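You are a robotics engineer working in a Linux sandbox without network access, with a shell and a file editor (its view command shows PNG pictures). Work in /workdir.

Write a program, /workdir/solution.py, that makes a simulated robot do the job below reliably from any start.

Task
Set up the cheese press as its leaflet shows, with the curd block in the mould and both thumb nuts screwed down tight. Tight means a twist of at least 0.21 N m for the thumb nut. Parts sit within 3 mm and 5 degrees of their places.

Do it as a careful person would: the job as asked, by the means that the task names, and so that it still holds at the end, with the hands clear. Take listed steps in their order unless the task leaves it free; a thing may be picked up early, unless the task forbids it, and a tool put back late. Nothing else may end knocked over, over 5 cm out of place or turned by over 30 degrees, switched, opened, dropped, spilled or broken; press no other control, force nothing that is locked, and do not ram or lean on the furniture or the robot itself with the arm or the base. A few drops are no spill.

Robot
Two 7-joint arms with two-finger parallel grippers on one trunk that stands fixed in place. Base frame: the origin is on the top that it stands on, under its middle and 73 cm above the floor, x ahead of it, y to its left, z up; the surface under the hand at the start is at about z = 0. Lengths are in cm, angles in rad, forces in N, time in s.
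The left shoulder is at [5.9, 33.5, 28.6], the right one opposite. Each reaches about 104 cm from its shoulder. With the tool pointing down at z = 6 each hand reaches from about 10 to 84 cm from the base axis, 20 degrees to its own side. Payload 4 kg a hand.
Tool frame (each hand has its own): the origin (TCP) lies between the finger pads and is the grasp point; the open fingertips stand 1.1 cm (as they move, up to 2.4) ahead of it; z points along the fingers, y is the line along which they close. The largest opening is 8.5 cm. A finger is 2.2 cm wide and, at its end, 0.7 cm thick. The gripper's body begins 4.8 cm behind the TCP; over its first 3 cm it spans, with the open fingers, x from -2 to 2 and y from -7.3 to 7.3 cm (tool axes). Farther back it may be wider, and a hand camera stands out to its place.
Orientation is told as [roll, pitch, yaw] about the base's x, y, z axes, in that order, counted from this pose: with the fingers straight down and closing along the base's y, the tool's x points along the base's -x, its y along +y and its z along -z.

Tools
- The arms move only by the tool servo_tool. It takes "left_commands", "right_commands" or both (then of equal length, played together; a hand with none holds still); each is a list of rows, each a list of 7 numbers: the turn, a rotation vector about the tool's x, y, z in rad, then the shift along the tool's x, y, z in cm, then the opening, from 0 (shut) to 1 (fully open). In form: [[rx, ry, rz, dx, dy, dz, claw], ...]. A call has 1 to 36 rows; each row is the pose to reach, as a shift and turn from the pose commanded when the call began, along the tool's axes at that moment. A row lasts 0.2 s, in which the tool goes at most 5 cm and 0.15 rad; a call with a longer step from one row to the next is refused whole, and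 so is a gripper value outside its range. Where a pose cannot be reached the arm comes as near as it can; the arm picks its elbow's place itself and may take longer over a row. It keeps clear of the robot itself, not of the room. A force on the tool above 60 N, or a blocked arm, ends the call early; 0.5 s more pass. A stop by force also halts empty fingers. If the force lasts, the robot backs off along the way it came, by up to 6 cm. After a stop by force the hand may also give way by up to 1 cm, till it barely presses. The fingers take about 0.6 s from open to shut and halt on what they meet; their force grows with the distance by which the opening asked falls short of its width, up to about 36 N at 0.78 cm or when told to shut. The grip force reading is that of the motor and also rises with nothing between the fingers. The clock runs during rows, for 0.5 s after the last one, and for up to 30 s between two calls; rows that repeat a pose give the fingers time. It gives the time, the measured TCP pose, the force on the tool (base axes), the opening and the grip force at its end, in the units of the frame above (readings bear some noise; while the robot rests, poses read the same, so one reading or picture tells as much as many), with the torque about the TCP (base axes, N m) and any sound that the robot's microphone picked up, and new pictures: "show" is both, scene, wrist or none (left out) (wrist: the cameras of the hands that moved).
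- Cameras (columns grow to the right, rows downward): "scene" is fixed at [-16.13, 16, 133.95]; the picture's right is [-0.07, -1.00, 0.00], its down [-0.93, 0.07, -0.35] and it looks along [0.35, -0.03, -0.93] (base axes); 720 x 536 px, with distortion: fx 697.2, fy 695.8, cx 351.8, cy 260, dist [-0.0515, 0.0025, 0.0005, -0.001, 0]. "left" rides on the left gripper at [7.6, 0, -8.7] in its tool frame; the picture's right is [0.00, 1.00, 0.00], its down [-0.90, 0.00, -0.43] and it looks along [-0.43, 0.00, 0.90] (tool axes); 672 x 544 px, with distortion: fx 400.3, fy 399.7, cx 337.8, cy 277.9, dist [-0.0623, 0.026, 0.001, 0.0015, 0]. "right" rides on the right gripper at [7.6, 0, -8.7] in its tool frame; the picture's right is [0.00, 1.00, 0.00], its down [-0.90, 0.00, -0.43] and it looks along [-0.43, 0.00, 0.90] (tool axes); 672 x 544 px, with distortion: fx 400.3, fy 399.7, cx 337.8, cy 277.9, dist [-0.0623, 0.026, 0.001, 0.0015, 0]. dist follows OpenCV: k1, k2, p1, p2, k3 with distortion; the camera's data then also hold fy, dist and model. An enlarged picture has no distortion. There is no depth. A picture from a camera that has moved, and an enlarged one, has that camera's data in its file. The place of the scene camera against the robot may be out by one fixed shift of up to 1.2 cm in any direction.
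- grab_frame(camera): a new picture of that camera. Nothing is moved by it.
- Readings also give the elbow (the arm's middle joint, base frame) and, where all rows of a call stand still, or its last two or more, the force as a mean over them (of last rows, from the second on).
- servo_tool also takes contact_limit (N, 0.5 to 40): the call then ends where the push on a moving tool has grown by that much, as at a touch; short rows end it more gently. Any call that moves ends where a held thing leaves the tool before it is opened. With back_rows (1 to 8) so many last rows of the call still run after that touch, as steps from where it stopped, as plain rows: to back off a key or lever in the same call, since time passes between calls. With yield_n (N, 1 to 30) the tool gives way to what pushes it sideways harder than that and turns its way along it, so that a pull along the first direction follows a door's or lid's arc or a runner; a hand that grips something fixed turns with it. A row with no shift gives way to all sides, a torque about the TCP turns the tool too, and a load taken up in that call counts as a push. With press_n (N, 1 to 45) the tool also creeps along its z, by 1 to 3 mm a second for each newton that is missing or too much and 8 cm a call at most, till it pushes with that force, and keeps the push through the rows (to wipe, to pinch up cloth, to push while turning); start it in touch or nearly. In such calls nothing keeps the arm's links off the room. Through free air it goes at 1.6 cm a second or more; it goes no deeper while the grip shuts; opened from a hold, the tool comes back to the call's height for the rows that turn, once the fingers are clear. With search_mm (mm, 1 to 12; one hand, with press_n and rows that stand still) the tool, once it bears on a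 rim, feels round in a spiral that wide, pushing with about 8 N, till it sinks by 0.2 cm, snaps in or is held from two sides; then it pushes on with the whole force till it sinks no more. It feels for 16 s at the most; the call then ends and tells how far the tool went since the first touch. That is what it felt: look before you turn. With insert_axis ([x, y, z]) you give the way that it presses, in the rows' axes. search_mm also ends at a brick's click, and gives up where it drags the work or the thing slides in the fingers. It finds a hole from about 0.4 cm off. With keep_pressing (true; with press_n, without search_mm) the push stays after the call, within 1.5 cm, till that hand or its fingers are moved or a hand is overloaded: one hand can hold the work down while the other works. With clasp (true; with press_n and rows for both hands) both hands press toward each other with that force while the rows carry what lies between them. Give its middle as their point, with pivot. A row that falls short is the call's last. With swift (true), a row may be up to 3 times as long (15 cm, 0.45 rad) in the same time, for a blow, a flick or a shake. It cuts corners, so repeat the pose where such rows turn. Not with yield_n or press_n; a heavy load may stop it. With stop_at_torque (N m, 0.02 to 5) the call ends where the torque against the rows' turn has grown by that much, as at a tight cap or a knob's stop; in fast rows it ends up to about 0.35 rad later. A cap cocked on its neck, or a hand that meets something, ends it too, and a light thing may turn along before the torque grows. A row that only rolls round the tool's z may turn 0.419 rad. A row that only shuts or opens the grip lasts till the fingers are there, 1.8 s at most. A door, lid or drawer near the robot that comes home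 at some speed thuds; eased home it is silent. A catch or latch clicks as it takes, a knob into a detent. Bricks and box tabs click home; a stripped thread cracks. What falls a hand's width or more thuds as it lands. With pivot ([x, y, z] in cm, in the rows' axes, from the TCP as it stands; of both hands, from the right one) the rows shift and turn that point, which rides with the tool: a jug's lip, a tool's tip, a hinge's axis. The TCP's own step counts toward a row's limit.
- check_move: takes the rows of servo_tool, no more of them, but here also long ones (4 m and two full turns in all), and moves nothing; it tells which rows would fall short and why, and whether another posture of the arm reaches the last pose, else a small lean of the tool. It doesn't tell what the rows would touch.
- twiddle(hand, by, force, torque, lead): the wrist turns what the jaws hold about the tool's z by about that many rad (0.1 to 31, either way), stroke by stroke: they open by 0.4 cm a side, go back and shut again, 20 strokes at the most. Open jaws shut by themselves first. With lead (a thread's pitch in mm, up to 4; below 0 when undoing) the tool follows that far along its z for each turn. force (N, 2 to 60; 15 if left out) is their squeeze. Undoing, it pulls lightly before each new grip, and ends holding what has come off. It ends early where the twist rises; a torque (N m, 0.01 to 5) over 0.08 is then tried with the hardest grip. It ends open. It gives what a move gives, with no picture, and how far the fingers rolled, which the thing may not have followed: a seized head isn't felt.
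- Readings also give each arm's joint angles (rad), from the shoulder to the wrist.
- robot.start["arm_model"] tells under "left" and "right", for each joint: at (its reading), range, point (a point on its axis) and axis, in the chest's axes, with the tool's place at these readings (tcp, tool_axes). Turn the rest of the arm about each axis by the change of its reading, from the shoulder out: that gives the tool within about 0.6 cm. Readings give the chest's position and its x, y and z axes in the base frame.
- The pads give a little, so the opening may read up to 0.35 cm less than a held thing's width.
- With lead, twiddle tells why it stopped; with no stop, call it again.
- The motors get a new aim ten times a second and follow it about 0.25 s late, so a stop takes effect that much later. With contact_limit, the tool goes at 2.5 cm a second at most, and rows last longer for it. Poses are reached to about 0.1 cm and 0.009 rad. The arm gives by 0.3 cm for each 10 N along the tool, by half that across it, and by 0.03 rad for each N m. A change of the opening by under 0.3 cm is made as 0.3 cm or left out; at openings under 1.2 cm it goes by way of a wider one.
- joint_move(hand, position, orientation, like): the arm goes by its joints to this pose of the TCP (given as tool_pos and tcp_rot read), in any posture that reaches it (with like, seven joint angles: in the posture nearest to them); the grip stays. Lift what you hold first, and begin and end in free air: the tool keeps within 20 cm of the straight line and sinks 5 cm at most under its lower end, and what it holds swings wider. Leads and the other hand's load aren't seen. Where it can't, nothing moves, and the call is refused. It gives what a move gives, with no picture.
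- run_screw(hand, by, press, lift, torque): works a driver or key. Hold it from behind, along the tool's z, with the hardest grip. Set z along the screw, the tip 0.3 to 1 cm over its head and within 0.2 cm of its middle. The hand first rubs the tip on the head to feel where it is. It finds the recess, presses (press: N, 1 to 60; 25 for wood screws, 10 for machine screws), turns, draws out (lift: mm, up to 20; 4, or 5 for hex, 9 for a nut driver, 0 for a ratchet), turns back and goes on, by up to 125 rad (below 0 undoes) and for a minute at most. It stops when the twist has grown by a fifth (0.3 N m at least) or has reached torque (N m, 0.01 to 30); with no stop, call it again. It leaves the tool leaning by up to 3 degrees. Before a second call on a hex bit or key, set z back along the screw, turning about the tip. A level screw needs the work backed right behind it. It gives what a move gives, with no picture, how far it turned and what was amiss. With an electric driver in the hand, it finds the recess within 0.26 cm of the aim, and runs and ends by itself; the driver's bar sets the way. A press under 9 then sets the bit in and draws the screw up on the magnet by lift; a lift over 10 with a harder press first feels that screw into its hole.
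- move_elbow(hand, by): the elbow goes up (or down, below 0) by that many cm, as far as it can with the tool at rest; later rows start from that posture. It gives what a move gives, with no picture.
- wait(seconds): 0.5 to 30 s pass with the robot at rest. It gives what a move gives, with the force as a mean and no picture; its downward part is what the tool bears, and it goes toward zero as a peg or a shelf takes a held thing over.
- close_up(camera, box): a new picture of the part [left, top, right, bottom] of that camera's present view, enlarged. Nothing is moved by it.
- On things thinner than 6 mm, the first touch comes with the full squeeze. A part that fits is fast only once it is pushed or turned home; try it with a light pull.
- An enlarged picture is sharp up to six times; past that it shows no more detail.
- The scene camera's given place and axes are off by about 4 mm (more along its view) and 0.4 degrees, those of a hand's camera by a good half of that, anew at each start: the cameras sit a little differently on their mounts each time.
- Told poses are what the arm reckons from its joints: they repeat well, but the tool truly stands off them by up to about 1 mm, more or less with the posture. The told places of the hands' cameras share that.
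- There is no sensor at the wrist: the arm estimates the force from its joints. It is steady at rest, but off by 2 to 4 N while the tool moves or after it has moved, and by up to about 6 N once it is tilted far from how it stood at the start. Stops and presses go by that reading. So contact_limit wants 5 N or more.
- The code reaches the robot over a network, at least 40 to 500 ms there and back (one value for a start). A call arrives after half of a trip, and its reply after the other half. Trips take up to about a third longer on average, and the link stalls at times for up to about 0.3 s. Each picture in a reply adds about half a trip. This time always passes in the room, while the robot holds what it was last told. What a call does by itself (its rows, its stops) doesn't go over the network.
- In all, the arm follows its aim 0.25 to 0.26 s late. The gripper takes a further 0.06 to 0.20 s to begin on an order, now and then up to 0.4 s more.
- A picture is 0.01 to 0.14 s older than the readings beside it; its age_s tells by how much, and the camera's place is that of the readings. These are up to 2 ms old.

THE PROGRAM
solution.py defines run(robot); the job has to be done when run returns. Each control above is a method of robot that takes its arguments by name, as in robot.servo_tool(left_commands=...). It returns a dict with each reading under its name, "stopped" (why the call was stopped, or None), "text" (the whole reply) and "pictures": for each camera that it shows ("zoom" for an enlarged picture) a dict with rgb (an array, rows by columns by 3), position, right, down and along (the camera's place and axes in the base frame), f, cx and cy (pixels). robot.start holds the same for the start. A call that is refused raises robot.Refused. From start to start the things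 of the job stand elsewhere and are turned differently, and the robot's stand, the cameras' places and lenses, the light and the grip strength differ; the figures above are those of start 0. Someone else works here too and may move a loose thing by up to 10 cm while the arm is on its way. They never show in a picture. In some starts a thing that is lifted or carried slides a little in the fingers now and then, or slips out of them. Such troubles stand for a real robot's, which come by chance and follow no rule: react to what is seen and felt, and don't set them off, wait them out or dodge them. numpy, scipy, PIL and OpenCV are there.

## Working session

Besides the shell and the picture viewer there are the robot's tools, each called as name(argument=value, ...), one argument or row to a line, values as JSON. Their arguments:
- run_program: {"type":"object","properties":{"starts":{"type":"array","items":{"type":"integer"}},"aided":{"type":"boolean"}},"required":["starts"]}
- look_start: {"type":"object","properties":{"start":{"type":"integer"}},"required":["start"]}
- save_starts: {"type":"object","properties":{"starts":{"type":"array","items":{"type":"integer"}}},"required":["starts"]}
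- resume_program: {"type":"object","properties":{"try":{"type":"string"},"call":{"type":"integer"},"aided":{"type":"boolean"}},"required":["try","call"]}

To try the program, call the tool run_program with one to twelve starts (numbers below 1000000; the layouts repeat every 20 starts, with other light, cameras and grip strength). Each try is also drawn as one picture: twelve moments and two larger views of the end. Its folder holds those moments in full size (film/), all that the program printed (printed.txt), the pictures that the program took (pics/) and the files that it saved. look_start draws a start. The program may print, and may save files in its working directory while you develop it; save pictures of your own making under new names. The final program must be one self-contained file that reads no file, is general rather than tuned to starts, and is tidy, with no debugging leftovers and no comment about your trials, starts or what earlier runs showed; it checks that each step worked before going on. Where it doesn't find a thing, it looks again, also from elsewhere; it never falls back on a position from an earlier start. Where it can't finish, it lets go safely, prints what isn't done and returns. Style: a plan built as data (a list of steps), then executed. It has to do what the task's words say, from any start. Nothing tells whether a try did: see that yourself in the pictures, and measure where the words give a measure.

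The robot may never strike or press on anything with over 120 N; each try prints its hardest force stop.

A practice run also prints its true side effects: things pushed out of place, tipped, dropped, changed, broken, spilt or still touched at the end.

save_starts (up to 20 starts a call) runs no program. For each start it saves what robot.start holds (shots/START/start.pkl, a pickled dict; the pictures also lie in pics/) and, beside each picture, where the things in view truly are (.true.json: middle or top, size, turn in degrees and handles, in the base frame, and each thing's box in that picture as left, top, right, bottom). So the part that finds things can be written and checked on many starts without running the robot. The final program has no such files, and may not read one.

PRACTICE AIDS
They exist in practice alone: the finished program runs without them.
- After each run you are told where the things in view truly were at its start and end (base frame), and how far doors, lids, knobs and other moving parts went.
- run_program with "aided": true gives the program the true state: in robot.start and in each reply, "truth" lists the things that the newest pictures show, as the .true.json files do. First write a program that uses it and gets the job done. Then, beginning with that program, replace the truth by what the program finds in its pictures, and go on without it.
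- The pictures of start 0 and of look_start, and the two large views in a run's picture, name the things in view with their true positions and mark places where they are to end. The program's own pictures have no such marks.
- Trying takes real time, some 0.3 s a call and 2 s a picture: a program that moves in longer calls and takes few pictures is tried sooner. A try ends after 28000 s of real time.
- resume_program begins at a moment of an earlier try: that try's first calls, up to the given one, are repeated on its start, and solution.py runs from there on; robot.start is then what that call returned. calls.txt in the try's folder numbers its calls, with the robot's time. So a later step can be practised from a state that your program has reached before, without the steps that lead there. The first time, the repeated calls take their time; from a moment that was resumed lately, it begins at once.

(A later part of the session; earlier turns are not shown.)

```bash
cd /workdir && cat src/i_job.py src/j_run.py
```

```text
# -------------------------------------------------------------------------------------- the job

TRIES = 8
TOUCH = 6.0
TIGHT, NIP = 0.22, 0.45
FIRM = 3.5
NUT_NEARLY_DOWN = 16.36
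HELD = (0.05, 0.1, 0.15, 1e-4, 1e-4, 0.005)
FEELERS = [vec(x, y, 0) for x, y in ((0, 0), (0.15, 0), (-0.15, 0), (0, 0.15), (0, -0.15), (0.33, 0), (-0.33, 0))]
LOOKOUTS = (
    {"left": (high_pose(33, 54, -90), high_pose(33, 34, -90)), "right": (high_pose(33, -28, 90), high_pose(33, -8, 90))},
    {"left": (high_pose(48, 40, 180), high_pose(45, 20, 90)), "right": (high_pose(48, -15, 180), high_pose(45, -5, -90))},
)


def poses_over(arm, point):
    """Poses from which a hand's camera sees a point from three sides."""
    away = unit((point - arm.shoulder) * (1, 1, 0))
    for yaw in np.radians((-90, 170, 70)) * arm.handed:
        rot = tool_rotation(yaw)
        upright = Pose(vec(*point[:2], 27) + 2 * rot[:, 0], rot)
        yield upright if arm.strain(upright) < 1 else Pose(upright.pos - 9 * away, turn(0.3 * np.cross(away, UP)) @ rot)


class Job:
    """The actions that the steps of the plan name. One arm works while the other stands aside."""

    def __init__(self, robot):
        self.link = Link(robot)
        self.arms = [Arm(self.link, side) for side in PARKED]
        self.arm, self.scene, self.shunned = self.arms[0], None, []
        self.part = self.load = self.grip = self.in_hand = self.taken_from = None

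    # -- moving and looking

    def travel(self, goal):
        """Take the working hand to a pose, crossing as low as the things on the way allow."""
        arm = self.arm
        here, room = arm.pose, self.scene.room(but=self.load)
        load = self.load.kind.at(self.in_hand).skin(0.8) if self.load else None

        def corners(height):
            return [arm.raised(end, height) for end in (here, goal)]

        def gap(way):
            gaps = [room.gaps(pose, max(arm.opening, arm.width), load) for pose in way]
            return min(min(hard.min(), soft + 1.5) for hard, soft in gaps)

        def cost(height):
            first, last = corners(height)
            across = [first, *arm.route(first, [last], 2.0)]
            slopes = arm.route(here, [first], 2.0) + arm.route(last, [goal], 2.0)
            strain = max(map(arm.strain, across))
            return (0.02 * height + 2 * max(0, 2.3 - gap(across)) + 4 * max(0, 0.5 - gap(slopes))
                    + 2 * max(0, strain - 0.9) + 10 * max(0, strain - 1.1))

        if here.near(goal, 1.0, 0.1):
            arm.go(goal)
        else:
            arm.go(*corners(min(np.arange(min(here.pos[2], goal.pos[2]), HIGH + 2.5, 2.5), key=cost)), goal)
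        arm.settle(goal)

    def park(self):
        arm, goal = self.arm, self.arm.parked
        if not arm.pose.near(goal, 2, 0.2):
            if self.scene:
                self.travel(goal)
            else:
                arm.go(arm.raised(arm.pose, HIGH), goal)
        if abs(arm.read("joint angles")[2]) > 0.6:
            arm.unfold(goal)

    def work_with(self, arm):
        """Move the other arm out of the way; also straighten an elbow that has wandered."""
        if arm is not self.arm or abs(arm.read("joint angles")[2]) > 0.9:
            self.park()
        self.arm = arm

    def look_from(self, lookouts):
        views = []
        for arm in self.arms:
            for pose in lookouts[arm.side]:
                self.work_with(arm)
                arm.go(arm.raised(arm.pose, HIGH), pose)
                views.append(arm.look())
        return views

    def look_over(self, arm, point):
        self.work_with(arm)
        room, views = self.scene.room(), []
        for pose in poses_over(arm, point):
            if arm.strain(pose) < 1.2 and room.gaps(pose, arm.opening)[0].min() > 2:
                self.travel(pose)
                views.append(arm.look())
        return views

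    def find(self, kind, views, but=None):
        """The pose of a part in the views; while they do not show it, more are taken and added to them."""
        lookouts = list(LOOKOUTS)
        while True:
            found = self.scene.bench.search(kind, views, self.scene.bodies(but))
            if found:
                return found.body.pose
            if not lookouts:
                raise Trouble(f"the {kind.name} was not found")
            views += self.look_from(lookouts.pop(0))

    def find_again(self, part, seat):
        """Look for a part on the press, then round its last place, then everywhere."""
        scene = self.scene
        if scene.follow_on_press(part, seat, scene.base.views):
            return
        arm = min(self.arms, key=lambda arm: abs(norm(part.middle - arm.shoulder) - 48) - 8 * (arm is self.arm))
        views = scene.base.views + self.look_over(arm, part.middle)
        if not scene.follow(part, views, reach=22):
            views += self.look_from(LOOKOUTS[0])
            part.pose, part.views = self.find(part.kind, views, but=part), views

    # -- handling one part

    def choose(self, part, seat):
        """The first of the fewest transfers that bring a part into its seat, and whether it is the only one.

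        On the way the part may be set down at free spots: as it lies now, on its side, and upright.
        """
        scene, kind, room = self.scene, part.kind, self.scene.room(but=part)
        targets = [(scene.home(seat).shifted(UP * seat.drop), 0)]
        for axes in ([], [UP], compass(8) * kind.rolls, [part.pose.axis]):
            plan = planner(self.arms, kind, targets, room, self.shunned)
            stages = [scene.bench.resting(kind, spot, axis) for axis, spot in product(axes, scene.free_spots(part, 4))]
            targets = targets + [(stage, cost) for stage in stages if np.isfinite(cost := plan(stage).cost)]
            transfer = planner(self.arms, kind, targets, room, self.shunned)(part.pose)
            if transfer.arm:
                return transfer, not axes
        raise Trouble(f"no hand can take the {kind.name} where it lies")

    def holds(self):
        width = self.grip.width
        return max(0.5 * width, width - 0.45) < self.arm.width < width + 0.3 and self.arm.read("grasp_force") > 1.5

    def close_on(self, grip):
        for squeeze in grip.squeezes:
            self.arm.set_opening(grip.width - squeeze)
            if self.arm.read("grasp_force") > FIRM:
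                return
            self.arm.set_opening(grip.width + 0.4)

    def take(self, part, transfer):
        """Grip a part and lift it. Gives False if it no longer lies as the transfer was planned."""
        arm, kind, grip = transfer.arm, part.kind, transfer.grip
        self.work_with(arm)
        arm.opening = min(grip.width + grip.room, MAX_OPENING)
        self.shunned.append((arm.side, transfer.start @ transfer.grasp))
        self.travel((transfer.start @ transfer.grasp).backed(HOVER))
        view = arm.look()
        if not self.scene.follow(part, [view]):
            raise Trouble(f"the {kind.name} is not where it was")
        self.scene.refresh(view, but=part)
        start = same_pose_near(kind, part.pose, transfer.start)
        tool = start @ transfer.grasp
        if not start.near(transfer.start, 1.0, 0.2) or np.isinf(self.scene.room(but=part).crowding(tool, arm.opening)):
            self.shunned.pop()
            return False
        arm.go(tool.backed(kind.height + 1))
        arm.feel(tool, 0.25, TOUCH + 2)
        if not arm.pose.near(tool, 0.3, 0.05):
            raise Trouble(f"the fingers met something on their way to the {kind.name}")
        arm.settle(tool)
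        seen = fit(part.body, [arm.look()], self.scene.bodies(but=part), FLAT, 0.5)
        shift = kind.middle(seen.body.pose) - part.middle
        if seen.score < CONVINCING or norm(shift) > 0.5:
            raise Trouble(f"the {kind.name} is not between the fingers")
        self.close_on(grip)
        shift = shift * (seen.score > CLEAR) + tool.pos - arm.pose.pos
        self.in_hand = transfer.grasp.inverse().shifted(shift @ tool.rot * (1, 0, 1))
        self.load, self.grip, self.taken_from, part.views = part, grip, start, []
        if not self.holds():
            raise Trouble(f"the {kind.name} was not gripped well")
        free_above = np.isfinite(self.scene.room(but=part).crowding_up_to(tool, tool.shifted(UP * HOVER), arm.width))
        arm.go(tool.shifted(UP * 3) if free_above else tool.backed(HOVER), step=1.0)
        self.shunned.pop()
        return True

    def heading(self):
        """A level frame at the tool, with y the way the fingers close."""
        tool = self.arm.pose
        return level(tool.pos, np.arctan2(-tool.rot[0, 1], tool.rot[1, 1]))

    def watch_load(self):
        """Take a picture and measure in it how far the load has slid down in the hand."""
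        part, view, tool = self.load, self.arm.look(), self.arm.pose
        held, others = tool @ self.in_hand, self.scene.bodies(but=part)
        fits = [fit(part.kind.at(held.shifted(-UP * slide)), [view], others, HELD, 0.35, self.heading()) for slide in (0, 0.5, 1)]
        seen = fits[np.argmax([seen.score for seen in fits] - vec(0, 0.06, 0.12))]
        if not self.holds() or seen.score < CONVINCING:
            raise Trouble(f"the {part.kind.name} has slipped")
        slide = held.pos[2] - seen.body.pose.pos[2]
        part.pose = held.shifted(-UP * slide * (slide > 0.2))
        self.in_hand = tool.inverse() @ part.pose
        return view

    def tool_for(self, target):
        return target @ self.in_hand.inverse()

    def lower(self, target, entry):
        """Lower the load gently from a height over its target; gives how far it stayed above it."""
        tool = self.tool_for(target)
        if self.arm.strain(tool) > 1.2 or self.scene.room(but=self.load).gaps(tool, self.arm.width)[0].min() < -0.15:
            raise Trouble(f"the {self.load.kind.name} sits badly in the hand")
        self.arm.go(tool.shifted(UP * entry), step=1.0)
        self.arm.settle(tool.shifted(UP * entry))
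        self.arm.feel(tool, 0.1, TOUCH)
        return self.arm.pose.pos[2] - tool.pos[2]

    def let_go(self):
        arm, part = self.arm, self.load
        part.pose, self.load = arm.pose @ self.in_hand, None
        arm.set_opening(self.grip.width + self.grip.release)
        arm.go(arm.pose.backed(HOVER), step=1.5)

    def put_down(self, target):
        self.travel(self.tool_for(target).shifted(UP * 3))
        self.watch_load()
        self.lower(target.shifted(UP * 0.03), 1.3)
        self.let_go()

    def insert(self, seat, like):
        """Line the load up with its guide by sight and lower it; where it catches, feel round."""
        scene, part, entry = self.scene, self.load, seat.mouth - seat.height - seat.drop

        def target():
            return same_pose_near(part.kind, scene.home(seat), like).shifted(UP * seat.drop)

        for feeler in FEELERS:
            over = self.tool_for(target()).shifted(UP * (entry + 4))
            self.travel(min((over.shifted(side * over.rot[:, 1]) for side in (seat.aside, -seat.aside)), key=self.arm.strain))
            scene.follow_press(self.watch_load(), seat)
            aim = target().shifted(self.heading().rot @ feeler)
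            if self.lower(aim, entry + 1) < min(entry / 2, 0.5):
                return self.let_go()
            self.arm.go(self.tool_for(aim).shifted(UP * (entry + 4)), step=0.5)
        raise Trouble(f"the {part.kind.name} does not go in")

    def confirm(self, part, seat):
        """Check by sight that a part sits in its seat."""
        scene, view = self.scene, self.arm.look()
        part.pose = scene.home(seat)
        scene.follow_press(view, seat)
        part.pose = home = scene.home(seat)
        if not scene.follow_seated(part, view) or not part.pose.near(home, 0.35, 0.1):
            raise Trouble(f"the {part.kind.name} is not in its place")
        part.seat = seat

    def free_hand(self):
        """Set down whatever is held, by feel, since it may sit anyhow in the fingers; and back away."""
        arm, part = self.arm, self.load
        if part and self.holds():
            room, grip, held = self.scene.room(but=part), self.grip, arm.pose @ self.in_hand
            places = [(pose, 0) for spot in self.scene.free_spots(part, 3) for axis in (UP, held.axis)
                      for pose in same_poses(part.kind, self.scene.bench.resting(part.kind, spot, axis))]
            _, target = easiest(arm, self.in_hand.inverse(), places, [grip.width + grip.release], room)
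            tool = self.tool_for(target or self.taken_from)
            self.travel(tool.shifted(UP * 3.5))
            arm.feel(tool, 0.1, TOUCH)
            self.let_go()
        elif part:
            part.pose, self.load = self.scene.bench.resting(part.kind, level((arm.pose @ self.in_hand).pos), UP), None
            arm.set_opening(arm.width + 1.5)
        arm.move(arm.pose.backed(5), step=1.0)

    # -- the nuts

    def reach_nut(self, nut):
        """Bring open jaws round a nut on its rod, in line with the rod."""
        scene, grip = self.scene, GRIPS[NUT]
        transfer = planner(self.arms, NUT, [(nut.pose, 0)], scene.room(but=nut), leans=[0])(nut.pose)
        if not transfer.arm:
            raise Trouble("no hand can turn the thumb nut")
        self.work_with(transfer.arm)
        self.arm.opening = grip.width + grip.room
        self.travel((transfer.start @ transfer.grasp).backed(5))
        view = self.arm.look()
        scene.follow_press(view, nut.seat)
        guess = scene.home(nut.seat).at_height(nut.pose.pos[2])
        seen = fit(NUT.at(guess), [view], scene.bodies(but=nut), (0.02, 0.02, 0.5, 1e-3, 1e-3, 1e-3), 0.7)
        if seen.score < CONVINCING:
            raise Trouble("the thumb nut is not on its rod")
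        nut.pose = guess if seen.body.pose.near(guess, 0.35, 1) else guess.at_height(seen.body.pose.pos[2])
        tool = Pose(nut.pose.pos, transfer.start.rot) @ transfer.grasp
        self.arm.go(tool.backed(2))
        self.arm.feel(tool, 0.2, TOUCH + 2)
        self.arm.settle(tool)

    def twist(self, nut, angle, torque, squeeze):
        """Screw a nut down by an angle or until the twist has risen to a torque; tells whether it has."""
        reply = self.link.call("twiddle", hand=self.arm.side, by=float(angle), force=squeeze, torque=torque, lead=10 * PITCH)
        self.arm.opening = self.arm.width
        nut.pose = nut.pose.shifted(-UP * PITCH * abs(reply["fingers rolled"]) / (2 * np.pi))
        return "torque" in (reply["stopped"] or "")

    def travel_left(self, nut):
        """The angle by which a nut has still to turn before it comes near the collar."""
        return (nut.pose.pos[2] - self.scene.base.pose.pos[2] - NUT_NEARLY_DOWN) / PITCH * 2 * np.pi

    def leave_nut(self):
        self.arm.go(self.arm.pose.backed(5), step=1.0)

    # -- the steps

    def survey(self, kinds):
        for arm in self.arms:
            arm.go(arm.raised(arm.pose, HIGH))
            arm.unfold(arm.parked)
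        views = []
        for lookouts in LOOKOUTS:
            views += self.look_from(lookouts)
            found = find_bench(views)
            if found:
                break
        else:
            raise Trouble("the base of the press was not found")
        self.scene = scene = Scene(*found)
        for arm in self.arms[::-1]:
            views += self.look_over(arm, scene.base.pose.pos)
            scene.move_base(calibrate(scene.base.body, [view for view in views if view.eye is arm.eye], arm.eye).pose)
        for kind in kinds:
            scene.add(Part(kind, self.find(kind, views), list(views)))

    def stack(self, kind, seat):
        """Bring a part into its seat, by way of a free spot where one grasp cannot do it."""
        if self.part:
            self.find_again(self.part, seat)
        self.part = part = self.part or self.scene.loose(kind)
        for _ in range(TRIES):
            if part.seat:
                self.part = None
                return
            transfer, direct = self.choose(part, seat)
            if not self.take(part, transfer):
                continue
            if direct:
                self.insert(seat, transfer.target)
                self.confirm(part, seat)
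            else:
                self.put_down(transfer.target)
        raise Trouble(f"the {kind.name} could not be brought to its place")

    def run_down(self, seat):
        """Screw a nut down until it is just short of the collar, so that the bar stays level."""
        nut = self.scene.seated(seat)
        for _ in range(TRIES):
            self.reach_nut(nut)
            down = self.travel_left(nut) < 1 or self.twist(nut, min(self.travel_left(nut), 13), TIGHT, squeeze=15)
            self.leave_nut()
            if down:
                return
        raise Trouble("the thumb nut does not run down its rod")

    def tighten(self, seat):
        """Turn a nut until it has felt tight twice running, and give it a last nip."""
        nut, felt = self.scene.seated(seat), 0
        self.reach_nut(nut)
        for _ in range(TRIES):
            felt = felt + 1 if self.twist(nut, np.pi, TIGHT, squeeze=60) else 0
            if felt == 2:
                if self.travel_left(nut) > 3 * np.pi:
                    raise Trouble("the thumb nut binds before it is down")
                self.twist(nut, np.pi, NIP, squeeze=60)
                return self.leave_nut()
        raise Trouble("the thumb nut does not come tight")

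    def stand_clear(self):
        self.park()

    def recover(self):
        """After a trouble: empty the hand, and look again for the base."""
        self.free_hand()
        if self.scene:
            self.scene.find_base(self.look_over(self.arm, self.scene.base.pose.pos))

    def perform(self, step):
        for attempt in range(TRIES):
            try:
                if attempt:
                    self.recover()
                return step.action(self, *step.arguments)
            except Trouble as trouble:
                print(f"{step.name}: {trouble}")
        raise Trouble(f"{TRIES} tries failed")

    def give_up(self):
        for action in (self.free_hand, self.park):
            try:
                action()
            except Trouble as trouble:
                print(f"While standing clear: {trouble}")


# ------------------------------------------------------------------------------------- the plan

@dataclass(frozen=True)
class Step:
    name: str
    action: object
    arguments: tuple = ()


NUT_SEATS = [Seat(17.05, ROD_TOP, y=y) for y in RODS]

PLAN = [
    Step("find the parts", Job.survey, ((BAR, DISH, STAND, MOULD, LID, NUT, NUT, CURD, BLOCK, COLLAR, COLLAR),)),
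    Step("whey dish between the pins of the base", Job.stack, (DISH, Seat(SLAB_TOP, 3.8))),
    Step("draining stand into the dish", Job.stack, (STAND, Seat(3.4, 4.8, DISH, play=0.1))),
    Step("mould into the stand", Job.stack, (MOULD, Seat(3.9, 5.8, STAND, play=0.1))),
    Step("curd block into the mould", Job.stack, (CURD, Seat(3.9, 9.5, MOULD, drop=3.0))),
    Step("lid onto the curd", Job.stack, (LID, Seat(7.9, 9.5, MOULD, play=0.03))),
    Step("pressing block over the lid's knob", Job.stack, (BLOCK, Seat(9.5, 10.7, LID, play=0.1))),
    Step("cross bar over the rods", Job.stack, (BAR, Seat(13.5, ROD_TOP, aside=5))),
    *(Step("collar onto a rod", Job.stack, (COLLAR, Seat(15.1, ROD_TOP, y=y, drop=0.2))) for y in RODS),
    *(Step("thumb nut onto a rod", Job.stack, (NUT, seat)) for seat in NUT_SEATS),
    *(Step("run a thumb nut down", Job.run_down, (seat,)) for seat in NUT_SEATS),
    *(Step("tighten a thumb nut", Job.tighten, (seat,)) for seat in NUT_SEATS[::-1]),
    *(Step("make sure that a thumb nut is still tight", Job.tighten, (seat,)) for seat in NUT_SEATS[::-1]),
    Step("take the hands clear", Job.stand_clear),
]


def run(robot):
    job = Job(robot)
    for number, step in enumerate(PLAN):
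        try:
            job.perform(step)
        except Trouble as trouble:
            job.give_up()
            print(f"Stopped, as {trouble}. Not done: {'; '.join(left.name for left in PLAN[number:])}.")
            return
    print("The cheese press is set up and both thumb nuts are tight.")
```

```bash
cd /workdir && cat src/f_arm.py src/h_scene.py
```

```text
# ----------------------------------------------------------------------------------------- arms

MAX_OPENING = 8.5
HIGH = 36.0


def fingertip(opening):
    """How far the fingertips stand ahead of the TCP."""
    return np.sqrt(5.715 ** 2 - (opening / 2 - 0.49) ** 2) - 3.25


def finger_solids(opening):
    half, tip = opening / 2, fingertip(opening)
    links = ((1.12, half, half + 0.8, tip - 1.2, tip), (1.12, half, half + 1.4, tip - 3.9, tip - 1.2),
             (1.5, half, half + 2.2, tip - 4.6, tip - 3.7), (2.0, half - 1.2, 4.9 + 0.57 * half, tip - 6.4, tip - 4.4),
             (2.0, 0, 6.3 + 0.24 * half, -9.5, tip - 6.2))
    return tuple(Box((-x, min(side * near, side * far), low), (x, max(side * near, side * far), high))
                 for x, near, far, low, high in links for side in (-1, 1))


WRIST = (Box((-3.0, -3.8, -9.0), (3.0, 3.8, -6.2)), Tube(0, 4.3, -15.0, -8.5), Tube(0, 4.8, -36.0, -15.0),
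         Box((3.5, -1.6, -12.5), (10.3, 1.6, -7.9)), Box((-6.2, -2.0, -14.5), (-3.5, 2.0, -8.5)),
         Box((3.5, -4.7, -18.5), (7.6, 4.7, -14.5)))


def tool_rotation(yaw, swing=(0, 0, 0)):
    return turn(vec(*swing)) @ turn(UP * yaw) @ TOOL_DOWN


def split_rotation(rot):
    """A tool's rotation as its yaw and its swing away from straight down."""
    swing = turn_between(-UP, rot[:, 2])
    return Pose(np.zeros(3), turn(-swing) @ rot @ TOOL_DOWN).yaw, swing


def high_pose(x, y, degrees):
    return Pose(vec(x, y, HIGH), tool_rotation(np.radians(degrees)))


PARKED = {"left": high_pose(30, 58, -90), "right": high_pose(30, -38, 90)}


class Link:
    """Calls the robot and keeps its newest readings."""

    def __init__(self, robot):
        self.robot, self.readings = robot, robot.start

    def call(self, control, **arguments):
        try:
            reply = getattr(self.robot, control)(**arguments)
        except self.robot.Refused as refusal:
            raise Trouble(f"{control} was refused: {refusal}") from refusal
        if "left_tool_pos" in reply:
            self.readings = reply
        return reply


class Arm:
    UPPER, FORE, HAND, EASY_SPAN = 42.1, 31.4, 30.95, 69.0

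    def __init__(self, link, side):
        self.link, self.side = link, side
        start = link.robot.start
        model = start["arm_model"][side]
        self.shoulder = vec(*model["point"][0][:2], model["point"][1][2]) + start["chest position"]
        self.parked, self.other_hand = PARKED[side], next(pose.pos for other, pose in PARKED.items() if other != side)
        self.handed = -np.sign(model["axis"][0][2])
        self.opening = min(self.width, MAX_OPENING)
        self.eye = Eye()

    def read(self, name):
        return self.link.readings[f"{self.side}_{name}"]

    @property
    def width(self):
        return self.read("grip_width")

    @property
    def pose(self):
        return Pose(vec(*self.read("tool_pos")), Rotation.from_euler("xyz", self.read("tcp_rot")).as_matrix() @ TOOL_DOWN)

    def bearing(self, pose):
        reach = pose.pos - self.HAND * pose.axis - self.shoulder
        return np.arctan2(reach[1], reach[0])

    def posture(self, pose):
        """Joint angles, with the elbow up, for a pose; and the distance from shoulder to wrist."""
        reach = pose.pos - self.HAND * pose.axis - self.shoulder
        span, bearing = norm(reach), self.bearing(pose)
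        bend = np.arccos(np.clip((span ** 2 - self.UPPER ** 2 - self.FORE ** 2) / (2 * self.UPPER * self.FORE), -1, 1))
        lean = np.arccos(reach[2] / span) - np.arctan2(self.FORE * np.sin(bend), self.UPPER + self.FORE * np.cos(bend))
        across = vec(-np.sin(bearing), np.cos(bearing), 0)
        forearm = turn(across * (lean + bend)) @ UP
        hinge = unit(np.cross(forearm, pose.axis))
        twist = np.arctan2(np.cross(across, hinge) @ forearm, across @ hinge)
        roll = np.arctan2(np.cross(hinge, pose.rot[:, 1]) @ pose.axis, hinge @ pose.rot[:, 1])
        return vec(-self.handed * bearing, lean, 0, bend, self.handed * twist, np.arccos(forearm @ pose.axis),
                   wrap(self.handed * roll + np.pi)), span

    def strain(self, pose):
        """0 for an easy pose, 1 or more for one at the arm's limits or too near the parked other arm."""
        joints, span = self.posture(pose)
        hand = (pose.pos - np.outer((0, self.HAND), pose.axis))[:, :2]
        to_hand, to_shoulder = (norm(hand - point[:2]).min() for point in (self.other_hand, self.shoulder * (1, -1, 1)))
        return max(0, (26.5 - span) / 2.2, (span - 65) / 7, (abs(joints[6]) - 2.3) / 0.45, (joints[5] - 1.8) / 0.17,
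                   (0.6 - joints[5]) / 0.3, (abs(joints[4]) - 1.3) / 0.7, (abs(joints[0]) - 1.5) / 0.5,
                   (32 - to_hand) / 9, (20 - to_shoulder) / 5)

    def raised(self, pose, height):
        """The pose at a height or above it, drawn toward the shoulder where it would be out of reach there."""
        if pose.pos[2] >= height:
            return pose
        pose = pose.at_height(height)
        reach = pose.pos - self.HAND * pose.axis - self.shoulder
        excess = norm(reach[:2]) - np.sqrt(self.EASY_SPAN ** 2 - reach[2] ** 2)
        return pose.shifted(-unit(reach * (1, 1, 0)) * max(excess, 0))

    def route(self, here, goals, step):
        """Poses a row apart, through the goals. The wrist turns the way that its stops allow."""
        poses, roll = [], self.read("joint angles")[6]
        for goal in goals:
            (yaw, swing), (goal_yaw, goal_swing) = split_rotation(here.rot), split_rotation(goal.rot)
            spin, swept = wrap(goal_yaw - yaw), wrap(self.bearing(goal) - self.bearing(here))
            if abs(spin) > 0.1 or abs(swept) > 0.1:
                wanted = self.posture(goal)[0][6]
                spin = min(spin + 2 * np.pi * vec(-1, 0, 1), key=lambda s: abs(roll - self.handed * (s - swept) - wanted))
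            roll -= self.handed * (spin - swept)
            count = int(max(norm(goal.pos - here.pos) / step, (abs(spin) + norm(goal_swing - swing)) / 0.14)) + 1
            poses += [Pose(here.pos + (goal.pos - here.pos) * u, tool_rotation(yaw + spin * u, swing + (goal_swing - swing) * u))
                      for u in [*np.arange(1, count + 1) / count, 1]]
            here = goal
        return poses

    def rows(self, start, poses):
        return [[*map(float, Rotation.from_matrix(start.rot.T @ pose.rot).as_rotvec()), *map(float, start.into(pose.pos)),
                 float(self.opening / MAX_OPENING)] for pose in poses]

    def play(self, poses, **options):
        """Run through the poses; gives the reason if the robot stopped on the way."""
        start = self.pose
        for first in range(0, len(poses), 36):
            piece = poses[first:first + 36]
            reply = self.link.call("servo_tool", **{f"{self.side}_commands": self.rows(start, piece)}, **options)
            start = piece[-1]
            if reply["stopped"] or not self.pose.near(start, 0.9, 0.1):
                return reply["stopped"] or "a pose on the way is out of its reach"
        return None

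    def move(self, *goals, step=3.5, **options):
        return self.play(self.route(self.pose, goals, step), **options)

    def go(self, *goals, step=3.5):
        stopped = self.move(*goals, step=step)
        if stopped:
            raise Trouble(f"the {self.side} hand was stopped: {stopped}")

    def feel(self, goal, step, limit):
        """Go slowly toward a goal until something is in the way. A single stop may be the force reading's noise."""
        for _ in range(2):
            stopped = self.move(goal, step=step, contact_limit=limit)
            if stopped and "force" not in stopped:
                raise Trouble(f"the {self.side} hand was stopped: {stopped}")
            if not stopped or self.pose.near(goal, 0.15, 1):
                return

    def set_opening(self, opening):
        self.opening = float(np.clip(opening, 0, MAX_OPENING))
        self.play([self.pose] * 3)

    def unfold(self, goal):
        """Go by the joints to a pose in free air, into the posture with the elbow up."""
        self.link.call("joint_move", hand=self.side, position=[*map(float, goal.pos)],
                       orientation=[*map(float, Rotation.from_matrix(goal.rot @ TOOL_DOWN).as_euler("xyz"))],
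                       like=[*map(float, self.posture(goal)[0])])

    def settle(self, goal):
        """Take out what is left of the way to a goal."""
        if not self.pose.near(goal, 0.04, 0.004):
            self.go(goal)
        if not self.pose.near(goal, 0.4, 0.04):
            raise Trouble(f"the {self.side} hand fell short by {norm(self.pose.pos - goal.pos):.1f} cm")

    def look(self):
        picture = self.link.call("grab_frame", camera=self.side)["pictures"][self.side]
        self.eye.compare(self.pose, vec(*picture["position"]))
        return View(picture, self.eye, [Body(finger_solids(self.width), self.pose)])


# ---------------------------------------------------------------------------- keeping track of things

SETTLED = (0.3, 0.3, 0.01, 1e-3, 1e-3, 3e-4)


@dataclass(frozen=True)
class Seat:
    """Where a part belongs, from the base's origin.

    Its underside ends at height, first meets the guide at mouth, and is let go drop above its end.
    It may be set off the guide's middle by play. A part that would hide the press is held aside for the look.
    """
    height: float
    mouth: float
    guide: Kind = BASE
    play: float = 0.0
    y: float = 0.0
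    drop: float = 0.05
    aside: float = 0.0


@dataclass(eq=False)
class Part:
    """One thing, the views that show it where it lies now, and its seat once it is there."""
    kind: Kind
    pose: Pose
    views: list = field(default_factory=list)
    seat: Seat = None

    @property
    def body(self):
        return self.kind.at(self.pose)

    @property
    def middle(self):
        return self.kind.middle(self.pose)


def around(point, reach):
    return point[:2] - reach, point[:2] + reach


def find_bench(views):
    """The bench and the pose of the base on it; also takes each camera's colour cast from the board."""
    for spot in islice(likely_spots(BOARD, views, [], WORKSPACE, lambda points: 0), 1):
        bench = Bench(sight(BOARD, spot.at_height(0), views, [], reach=2).body)
        top = bench.board.skin(2)
        top = top[top[:, 2] > 0.7 * BOARD_TOP]
        for eye in {view.eye for view in views}:
            tints = np.vstack([view.tints(top[view.sees(top)]) for view in views if view.eye is eye]) + eye.cast
            blue = tints[tints[:, 1] > tints[:, 0] + 0.3]
            if len(blue) > 10:
                eye.cast = (np.median(blue, 0) - BOARD.tint) * (1, 1, 0)
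        base = bench.search(BASE, views, bench.screens)
        if base:
            return bench, base.body.pose
    return None


class Scene:
    """The bench, the base and the other parts, as last seen."""

    def __init__(self, bench, base_pose):
        self.bench, self.base = bench, Part(BASE, base_pose)
        self.parts, self.rests = [self.base], []
        self.move_base(base_pose)

    def add(self, part):
        self.parts.append(part)
        if part.kind is BAR and part.pose.pos[2] > BOARD_TOP + REST_HEIGHT / 2:
            self.rests.append(Body(BAR_RESTS, part.pose))

    def loose(self, kind):
        return next(part for part in self.parts if part.kind is kind and not part.seat)

    def seated(self, seat):
        return next(part for part in self.parts if part.seat is seat)

    def guide(self, seat):
        return next(part for part in self.parts if part.kind is seat.guide)

    def bodies(self, but=None):
        return [*self.bench.screens, *(part.body for part in self.parts if part is not but)]

    def room(self, but=None):
        bench, parts = self.bench, [part.body for part in self.parts if part not in (but, self.base)]
        return Room([TABLE, bench.board, bench.slab, *bench.screens, *self.rests, *parts], bench.clutter,
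                    Body(BASE.solids[5:], self.base.pose))

    def home(self, seat):
        """The pose of a part in its seat: on the base's axis, as far as its guide leaves it free."""
        pose = self.base.pose @ level((0, seat.y, seat.height))
        astray = (self.guide(seat).pose.pos - self.base.pose.pos) * (1, 1, 0)
        return pose.shifted(unit(astray) * max(norm(astray) - seat.play, 0))

    def free_spots(self, part, count):
        """Places on the board with much room round them, near the part."""
        board = self.bench.board
        spots = board.pose.out(np.array([(x, y, BOARD_TOP) for x in np.arange(-12, 9, 2) for y in np.arange(-28, 29, 2)]))
        covered = spots[:, None] + part.kind.at(level((0, 0, 0), board.pose.yaw)).skin(part.kind.radius / 4)
        gaps = np.min([body.distance(covered).min(1) for body in self.bodies(but=part) + self.rests], 0)
        merits = np.minimum(gaps, 11) - 0.05 * norm(spots - part.middle)
        merits[(gaps < 1.5) | (inset(board, covered).min(1) < 1.5)] = -np.inf
        while count and np.isfinite(merits.max()):
            best, count = spots[merits.argmax()], count - 1
            merits[norm(spots - best) < 10] = -np.inf
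            yield level(best, board.pose.yaw)

    def move_base(self, pose):
        pose = level((*pose.pos[:2], BOARD_TOP), pose.yaw)
        for part in self.parts:
            if part.seat:
                part.pose = pose @ self.base.pose.inverse() @ part.pose
        self.base.pose, self.bench.slab = pose, Body(BASE.solids[:5], pose)

    def fit_base(self, pose, views, leeway):
        """The best of several fits of the base, begun round about a pose."""
        change = pose @ self.base.pose.inverse()
        others = [part.body.at(change @ part.pose) if part.seat else part.body for part in self.parts[1:]]
        return max((fit(BASE.at(pose.shifted(by)), views, others + self.bench.screens, leeway, 0.45)
                    for by in [0 * UP, *(0.2 * way for way in compass(4))]), key=lambda seen: seen.score)

    def find_base(self, views):
        """Find the base, with all that sits on it, at or near its last place."""
        last = self.base.pose
        seen = self.fit_base(last, views, FLAT)
        spots = likely_spots(BASE, views, self.bench.screens, around(last.pos, 26), lambda points: BOARD_TOP)
        for spot in islice(spots, 3 * (seen.score < SURE)):
            rough = fit(BASE.at(same_pose_near(BASE, spot.at_height(last.pos[2]), last)), views, [], FLAT, 1.5)
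            if rough.body.pose.near(last, 15, 1):
                seen = max(seen, self.fit_base(rough.body.pose, views, FLAT), key=lambda seen: seen.score)
        if seen.score < CLEAR:
            raise Trouble("the base was not found again")
        self.move_base(seen.body.pose)
        self.base.views = views

    def follow_press(self, view, seat):
        """Measure the base again, and then what guides a part into the seat."""
        seen = self.fit_base(self.base.pose, [view], SETTLED)
        if seen.score < CONVINCING or not seen.body.pose.near(self.base.pose, 0.5, 0.1):
            raise Trouble("the base is not where it was")
        self.move_base(seen.body.pose)
        if seat.guide is not BASE:
            self.follow_seated(self.guide(seat), view)
        elif seat.y:
            top = self.base.pose @ level((0, seat.y, ROD_TOP))
            seen = fit(Body(ROD_END, top), [view], self.bodies(but=self.base), SETTLED, 0.15)
            if seen.score > CLEAR and seen.body.pose.near(top, 0.15, 0.1):
                self.move_base(self.base.pose.shifted(seen.body.pose.pos - top.pos))

    def follow_seated(self, part, view):
        """Measure a part in the press again; tells whether the view bears it out."""
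        seen = sight(part.kind.shaded, part.pose, [view], self.bodies(but=part), SETTLED, 0.3)
        if seen.score > CONVINCING:
            part.pose = seen.body.pose
        return seen.score > CONVINCING

    def follow_on_press(self, part, seat, views):
        """Look for a part in its seat, or caught on its way there; tells whether it was found."""
        kind, home, others = part.kind.shaded, self.home(seat), self.bodies(but=part)
        seated = sight(kind, home, views, others, SETTLED, 0.3)
        caught = max((sight(kind, home.shifted(UP * rise), views, others, FREE)
                      for rise in np.arange(0.4, seat.mouth - seat.height + 1, 0.6)), key=lambda seen: seen.score)
        if seated.score > max(CLEAR, caught.score - 0.1) and seated.body.pose.near(home, 0.35, 0.1):
            part.pose, part.seat = seated.body.pose, seat
        elif caught.score > CLEAR:
            part.pose, part.views = caught.body.pose, views
        return max(seated.score, caught.score) > CLEAR

    def follow(self, part, views, reach=14):
        """Find a loose part in new views, where it was or near by; tells whether it was found."""
        kind, others = part.kind, self.bodies(but=part)
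        seen = fit(part.body, views, others, FLAT, 0.7)
        if seen.score < SURE or norm(seen.body.pose.pos - part.pose.pos) > 0.4:
            seen = sight(kind.shaded, part.pose, views, others)
            moved = self.bench.search(kind, views, others, around(part.middle, reach))
            seen = moved if moved and moved.evidence > seen.evidence else seen
        if seen.score < CONVINCING:
            return False
        middle = kind.middle(seen.body.pose)
        part.views = part.views * bool(norm(middle - part.middle) < 0.7) + views
        kept = sight(kind.shaded, seen.body.pose, best_views(part.views, middle, others) or views, others)
        anew = self.bench.identify(kind, level(middle, seen.body.pose.yaw), part.views, others)
        part.pose = (anew if anew.score > CONVINCING and anew.evidence > kept.evidence - 0.07 * kept.extent else kept).body.pose
        return True

    def refresh(self, view, but):
        """Follow the loose parts that the view should show in full but does not."""
        for part in self.parts:
            if not part.seat and part not in (but, self.base):
                others = self.bodies(but=part)
                if view.sees(part.body.skin(1.0), others).all() and fit(part.body, [view], others, FLAT, 0.5).score < CLEAR:
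                    self.follow(part, [view])
```

```bash
cd /workdir && cat src/d_parts.py src/e_find.py; cat dev/t_mc.py; cat build.sh
```

```text
# ------------------------------------------------------------------------------ the press's parts

@dataclass(frozen=True)
class Kind:
    """A sort of thing. Its origin is the middle of its underside."""
    name: str
    solids: tuple
    tint: tuple
    tint_range: tuple
    marks: tuple = ()
    reversible: bool = False
    rolls: bool = False

    def at(self, pose):
        return Body(self.solids, pose, self.marks)

    @property
    def round(self):
        return isinstance(self.solids[0], Tube)

    @property
    def hull(self):
        if not self.round:
            return self.solids[0]
        return Tube(0, max(solid.outer for solid in self.solids), 0, max(solid.high for solid in self.solids))

    @property
    def height(self):
        return self.hull.high if self.round else self.hull.high[2]

    @property
    def radius(self):
        return self.hull.outer if self.round else np.hypot(*self.hull.high[:2])

    @property
    def shaded(self):
        """The same kind as it may look in the shade of a hand or of other parts."""
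        return replace(self, tint=self.tint - 0.3 * UP, tint_range=1.5 * vec(*self.tint_range))

    def middle(self, pose):
        return pose.out(UP * self.height / 2)

    def likeness(self, view, points):
        return np.exp(-0.5 * (((view.tints(points) - self.tint) / self.tint_range) ** 2).sum(-1))


ROD_OFFSET, ROD_TOP, SLAB_TOP, BOARD_TOP, PITCH = 7.2, 18.6, 3.0, 1.0, 0.125
RODS = (-ROD_OFFSET, ROD_OFFSET)

BOARD = Kind("work board", (Box((-16.3, -33, 0), (16.3, 33, BOARD_TOP)),), (-0.26, 0.26, 0), (0.12, 0.12, 0.5))
BASE = Kind("base", (Box((-6.19, -9.2, 0.45), (6.19, 9.2, 2.94)),
                     *(Tube(0, 0.26, SLAB_TOP, 3.78, x, y) for x in (-3.84, 3.84) for y in (-3.84, 3.84)),
                     *(Tube(0, 0.4, 3.4, ROD_TOP - 0.14, 0, y) for y in RODS),
                     *(Tube(0, 0.27, ROD_TOP - 0.14, ROD_TOP, 0, y) for y in RODS)), (0, 0, 0.3), (0.06, 0.06, 0.4))
ROD_END = (Tube(0, 0.4, -5.1, -0.14), Tube(0, 0.27, -0.14, 0))
DISH = Kind("whey dish", (Tube(4.7, 5.0, 0.4, 1.79), Tube(0, 5.0, 0, 0.4)), (-0.01, 0.02, 0.15), (0.06, 0.07, 0.5))
STAND = Kind("draining stand", (Tube(3.25, 3.65, 0.48, 2.39), Tube(0, 4.55, 0, 0.48)),
             (-0.42, -0.25, -0.25), (0.14, 0.1, 0.45))
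MOULD = Kind("mould", (Tube(2.77, 3.1, 0, 5.58),), (-0.02, 0.02, 0.2), (0.06, 0.07, 0.55), reversible=True, rolls=True)
CURD = Kind("curd block", (Tube(0, 2.6, 0.29, 3.72), Tube(0, 2.31, 0, 4.0)), (0.035, -0.21, 0.35), (0.04, 0.07, 0.4),
            reversible=True, rolls=True)
LID = Kind("lid", (Tube(0, 1.0, 0.65, 2.6), Tube(0, 2.7, 0, 0.65), Tube(0, 0.83, 2.6, 2.78)),
           (0.26, -0.88, 0), (0.09, 0.3, 0.45))
BLOCK = Kind("pressing block", (Tube(0, 1.9, 1.2, 3.83), Tube(1.15, 1.9, 0, 1.2), Tube(0, 1.74, 3.83, 4.0)),
             (0.22, -0.32, 0.05), (0.055, 0.085, 0.4), rolls=True)
BAR = Kind("cross bar", (Box((-1.59, -9.19, 0), (1.59, 9.19, 1.59)),), (0.21, -0.12, -0.3), (0.07, 0.07, 0.3),
           marks=tuple(Tube(0, 0.51, 1.0, 1.62, 0, y) for y in RODS), reversible=True)
COLLAR = Kind("collar", (Tube(0.48, 1.2, 0, 1.18),), (-0.03, 0.04, -0.65), (0.08, 0.09, 0.35), reversible=True, rolls=True)
NUT = Kind("thumb nut", (Tube(0.48, 1.59, 0.5, 1.49), Tube(0.48, 0.8, 0, 0.5)), (0.2, -0.85, -0.1), (0.12, 0.3, 0.6), rolls=True)

# -------------------------------------------------------------------------------- finding things

FLAT = (2, 2, 0.01, 1e-3, 1e-3, 0.3)
FREE = (2, 2, 1, 0.4, 0.4, 0.4)
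WORKSPACE = ((3, -60), (72, 85))
CONVINCING, CLEAR, SURE = 0.36, 0.5, 0.7


def compass(count):
    return [vec(np.cos(angle), np.sin(angle), 0) for angle in np.arange(count) * 2 * np.pi / count]


def likely_spots(kind, views, others, region, floor):
    """Places (and turns) where the kind's colour fills its footprint but not what lies round it, best first."""
    cell = float(np.clip(kind.radius / 8, 0.25, 0.8))
    ticks = [np.arange(low, high, cell) for low, high in zip(*region)]
    ground = np.stack(np.meshgrid(*ticks, [0.0], indexing="ij"), -1)[:, :, 0]
    ground[..., 2] = floor(ground)
    rise = kind.height * (0.7 if kind.round else 1)
    grid, coarse = ground + UP * rise, ground[1::3, 1::3] + UP * rise
    alike, weight = np.zeros((2, *grid.shape[:2]))
    for view in views:
        rays = unit(view.camera.pos - coarse)
        behind = coarse - rays * (rise - 0.3) / rays[..., 2:]
        seen = view.sees(behind.reshape(-1, 3), others).reshape(coarse.shape[:2])
        trust = cv2.resize(seen * rays[..., 2] ** 4, grid.shape[1::-1])
        alike, weight = alike + trust * kind.likeness(view, grid), weight + trust
    steps = np.arange(-round(kind.radius / cell) - 6, round(kind.radius / cell) + 7) * cell
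    around = np.stack(np.meshgrid(steps, steps, [kind.height / 2], indexing="ij"), -1)[:, :, 0]
    yaws = [0.0] if kind.round else np.radians(np.arange(-90, 90, 5))

    def share(mask):
        kernel = mask / mask.sum()
        return cv2.filter2D(alike, -1, kernel) / (cv2.filter2D(weight, -1, kernel) + 0.15)

    shapes = [kind.at(level((0, 0, 0), yaw)) for yaw in yaws]
    gaps = [kind.hull.distance(shape.pose.into(around)) for shape in shapes]
    merits = np.array([share(shape.hides((around - UP * kind.height).reshape(-1, 3), 1e4 * UP, 0.1).reshape(gap.shape))
                       - share((gap > cell) & (gap < 5 * cell)) for shape, gap in zip(shapes, gaps)])
    merit = merits.max(0)
    for other in others:
        merit[other.distance(grid) < 0.6 * kind.radius * kind.round] = 0
    while merit.max() > 0.05:
        best = np.unravel_index(merit.argmax(), merit.shape)
        yield level(grid[best], yaws[merits[:, best[0], best[1]].argmax()])
        merit[norm(grid - grid[best]) < kind.radius + 0.5] = 0


def colour_match(kind, body, views, others):
    """How well the body's upper side, or else all that shows of it, has the kind's colour, from 0 to 1."""
    points = body.skin(float(np.clip(kind.radius / 5, 0.25, 3)))
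    upper, outer = body.distance(points + 0.05 * UP) > 0.025, body.distance(points) > -0.01
    shown = np.array([outer & view.sees(points, others) & ~body.hides(points, view.camera.pos, -0.02) for view in views])
    likeness = np.array([kind.likeness(view, points) for view in views])
    return max(likeness[chosen].sum() / max(chosen.sum(), 1) for chosen in (shown & upper, shown))


def sight(kind, pose, views, others, leeway=FLAT, reach=0.7):
    """Fit a thing from a first guess, and rate the result by its edges and its colour."""
    seen = fit(kind.at(pose), views, others, leeway, reach)
    return replace(seen, score=seen.score * min(1.0, 2.5 * colour_match(kind, seen.body, views, others)))


def best_views(views, point, others, count=4):
    """The views that show a point best."""
    ring = point + np.array(compass(6))
    merits = [view.sees(ring, others).mean() * view.scale(point) * unit(view.camera.pos - point)[2] for view in views]
    return [views[k] for k in np.argsort(merits)[::-1][:count] if merits[k] > 0]


ROBOT_FEET = Body((Tube(0, 5.4, 0, 5), Box((-11, -2.6, 5), (7.6, 2.6, 12.5)), Tube(0, 2.5, 12, 70),
                   *(Tube(0, 5.2, 0, 34, 5.9, y) for y in (-33, 33))), level((0, 0, 0)))
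TABLE = Body((Box((-100, -200, -50), (200, 200, 0)),), level((0, 0, 0)))
EASEL = (Box((0, -21.5, 0), (20, 21.5, 30)),)
CLUTTER = (Box((-11, -60, 0), (14, -35.5, 7)), Box((-11, 35.5, 0), (12, 62, 4)), Box((24.5, -65, 0), (40, -37, 18)),
           Box((24.5, 37, 0), (40, 65, 18)), Box((37, -100, 0), (60, 100, 100)))
REST_HEIGHT = 1.2
BAR_RESTS = tuple(Box((-2.7, y - 0.55, -REST_HEIGHT), (2.7, y + 0.55, 0)) for y in (-5.4, 5.4))


def inset(body, points):
    """How far inside the edge of a board or slab points lie, as seen from above."""
    return np.min(body.solids[0].high[:2] - np.abs(body.pose.into(points)[..., :2]), -1)


class Bench:
    """The work board, with room left round it for the leaflet behind it and the clutter beyond its ends."""

    def __init__(self, board):
        self.board, self.slab = board, None
        self.easel = Body(EASEL, board.pose @ Pose(vec(17.7, 0, 0), turn(vec(0, 0.42, 0))))
        self.clutter = Body(CLUTTER, board.pose)
        self.screens = [self.easel, ROBOT_FEET]

    def floor(self, points):
        """The height of the table, the board or the slab of the base under points."""
        height = BOARD_TOP * (inset(self.board, points) > 0)
        return height + SLAB_TOP * (inset(self.slab, points) > 0.3) if self.slab else height

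    def resting(self, kind, spot, axis):
        """The pose of a thing that rests at a spot with its axis that way."""
        rot = turn(turn_between(UP, axis)) @ spot.rot
        pose = Pose(spot.pos - rot[:, 2] * kind.height / 2, rot)
        skin = kind.at(pose).skin(0.3)
        return pose.shifted(UP * (self.floor(skin) - skin[:, 2]).max())

    def identify(self, kind, spot, views, others):
        """The attitude in which a thing at a spot best explains the views."""
        views = best_views(views, spot.pos, others)
        if not views:
            return Sighting()
        on_edge = abs(inset(self.board, spot.pos)) < kind.radius + 0.5
        heights = (0, BOARD_TOP) if on_edge or kind is BAR else (self.floor(spot.pos),)
        heights += (BOARD_TOP + REST_HEIGHT,) * (kind is BAR)
        best = Sighting(kind.at(spot))
        for _ in range(2):
            if best.score < SURE:
                best = max((sight(kind, best.body.pose.at_height(z), views, others, reach=reach)
                            for z in heights for reach in (0.5, 1.1)), key=lambda sighting: sighting.evidence)
        axes = []
        if on_edge or best.score < 0.4:
            axes += [unit(UP + 0.5 * way) for way in compass(4)]
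        if kind.rolls:
            axes += [-UP] * (not kind.reversible) + compass(12) * bool(best.score < 0.55)
        needed = best.evidence + 0.07 * best.extent
        for axis in axes:
            tipped = sight(kind, self.resting(kind, spot, axis), views, others, FREE if axis[2] > 0 else FLAT, 0.9)
            skin = tipped.body.skin(0.3)
            merit = tipped.evidence - 0.11 * tipped.extent * (axis[2] < 0)
            if merit > needed and abs((skin[:, 2] - self.floor(skin)).min()) < 0.6:
                best, needed = tipped, merit
        return best

    def search(self, kind, views, others, region=WORKSPACE):
        """The most convincing sighting of a kind of thing, apart from the known bodies."""
        spots = islice(likely_spots(kind, views, others, region, self.floor), 4)
        sightings = [self.identify(kind, spot, views, others) for spot in spots]
        return max((s for s in sightings if s.score > CONVINCING), key=lambda s: s.evidence, default=None)
"""planner completeness: t_mc.py KIND attitude(up|down|side) n seed"""
import sys; sys.path.insert(0,'/workdir/dev')
from ev import *
import time,copy
RUNS=['039_start50','039_start51','039_start53','039_start56','039_start58','039_start59','038_start12','038_start14','038_start41','038_start48']
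st=pickle.load(open(glob.glob('/workdir/shots/19/start.pkl')[0],'rb'))
class R: start=st; Refused=Exception
seats={S.COLLAR:S.Seat(15.1,S.ROD_TOP,y=7.2,drop=.2),S.NUT:S.Seat(17.05,S.ROD_TOP,y=7.2),S.BLOCK:S.Seat(9.5,10.7,S.LID,play=.05),S.LID:S.Seat(7.9,9.5,S.MOULD),S.CURD:S.Seat(3.9,9.5,S.MOULD,drop=3.),S.MOULD:S.Seat(3.9,5.8,S.STAND),S.STAND:S.Seat(3.4,4.8,S.DISH),S.DISH:S.Seat(3,3.8),S.BAR:S.Seat(13.5,S.ROD_TOP)}
D=lambda x:int(round(np.degrees(x)))
def job_at(e):
    j=S.Job(R); j.scene=e.scene; sc=j.scene
    sc.rests=[S.Body(S.BAR_RESTS,S.level((sc.base.pose.pos[0]-15,sc.base.pose.pos[1],2.2)))]
    return j
def chain(j,part,seat):
    out=[]
    for n in range(6):
        try: T,direct=j.choose(part,seat)
        except S.Trouble as t: return out+['FAIL']
        a,b=T.start@T.grasp,T.target@T.grasp
        out.append(f"{T.arm.side[0]}{T.cost:.1f} {180-D(a.tilt)}>{180-D(b.tilt)} t{D(T.target.tilt)}"+' HOME'*direct+f' {T.target.pos[:2].round(0)}'*(not direct))
        if direct: return out
        part.pose=T.target
    return out+['LOOP']
if __name__=='__main__':
    k=getattr(S,sys.argv[1]); att=sys.argv[2]; rng=np.random.default_rng(int(sys.argv[4])); fails=0; T0=time.time()
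    for trial in range(int(sys.argv[3])):
        E=events('/workdir/runs/'+RUNS[rng.integers(len(RUNS))])
        loads=[i for i,e in enumerate(E) if e.load and e.load.kind is k and E[i-1].by=='take']; i=loads[rng.integers(len(loads))]
        e=E[i-1]; j=job_at(e); part=e.parts[E[i].parts.index(E[i].load)]; p0=part.middle; sc=j.scene
        ax={'up':S.UP,'down':-S.UP}.get(att,S.compass(24)[rng.integers(24)])
        while True:
            a=rng.uniform(0,6.3); u=rng.uniform(0,1)*rng.integers(2)*(att!='up')
            p=p0+(sc.base.pose.pos-p0)*u+rng.uniform(3,10)*np.array([np.cos(a),np.sin(a),0])
            pose=sc.bench.resting(k,S.level(p,part.pose.yaw+rng.uniform(-.5,.5)),ax); sk=k.at(pose).skin(.4)
            if min(b.distance(sk).min() for b in [q.body for q in e.parts if q is not part]+sc.bench.screens+sc.rests)>0.05 and np.ptp(sc.bench.floor(sk))==0: break
        part.pose=pose; t0=time.time(); out=chain(j,part,seats[k]); bad=out[-1] in('FAIL','LOOP'); fails+=bad
        if bad or len(sys.argv)>5: print(e.run,p[:2].round(1),'base',sc.base.pose.pos[:2].round(1),ax.round(1),out,f'{time.time()-t0:.0f}s',flush=True)
    print(sys.argv[1:],'fails',fails,f'{time.time()-T0:.0f}s')
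#!/bin/sh
cd /workdir
if [ "$1" = final ]; then cat src/*.py > solution.py; else cat src/*.py dev/probe.py $2 > solution.py; fi
python -m py_compile solution.py && wc -l solution.py
```

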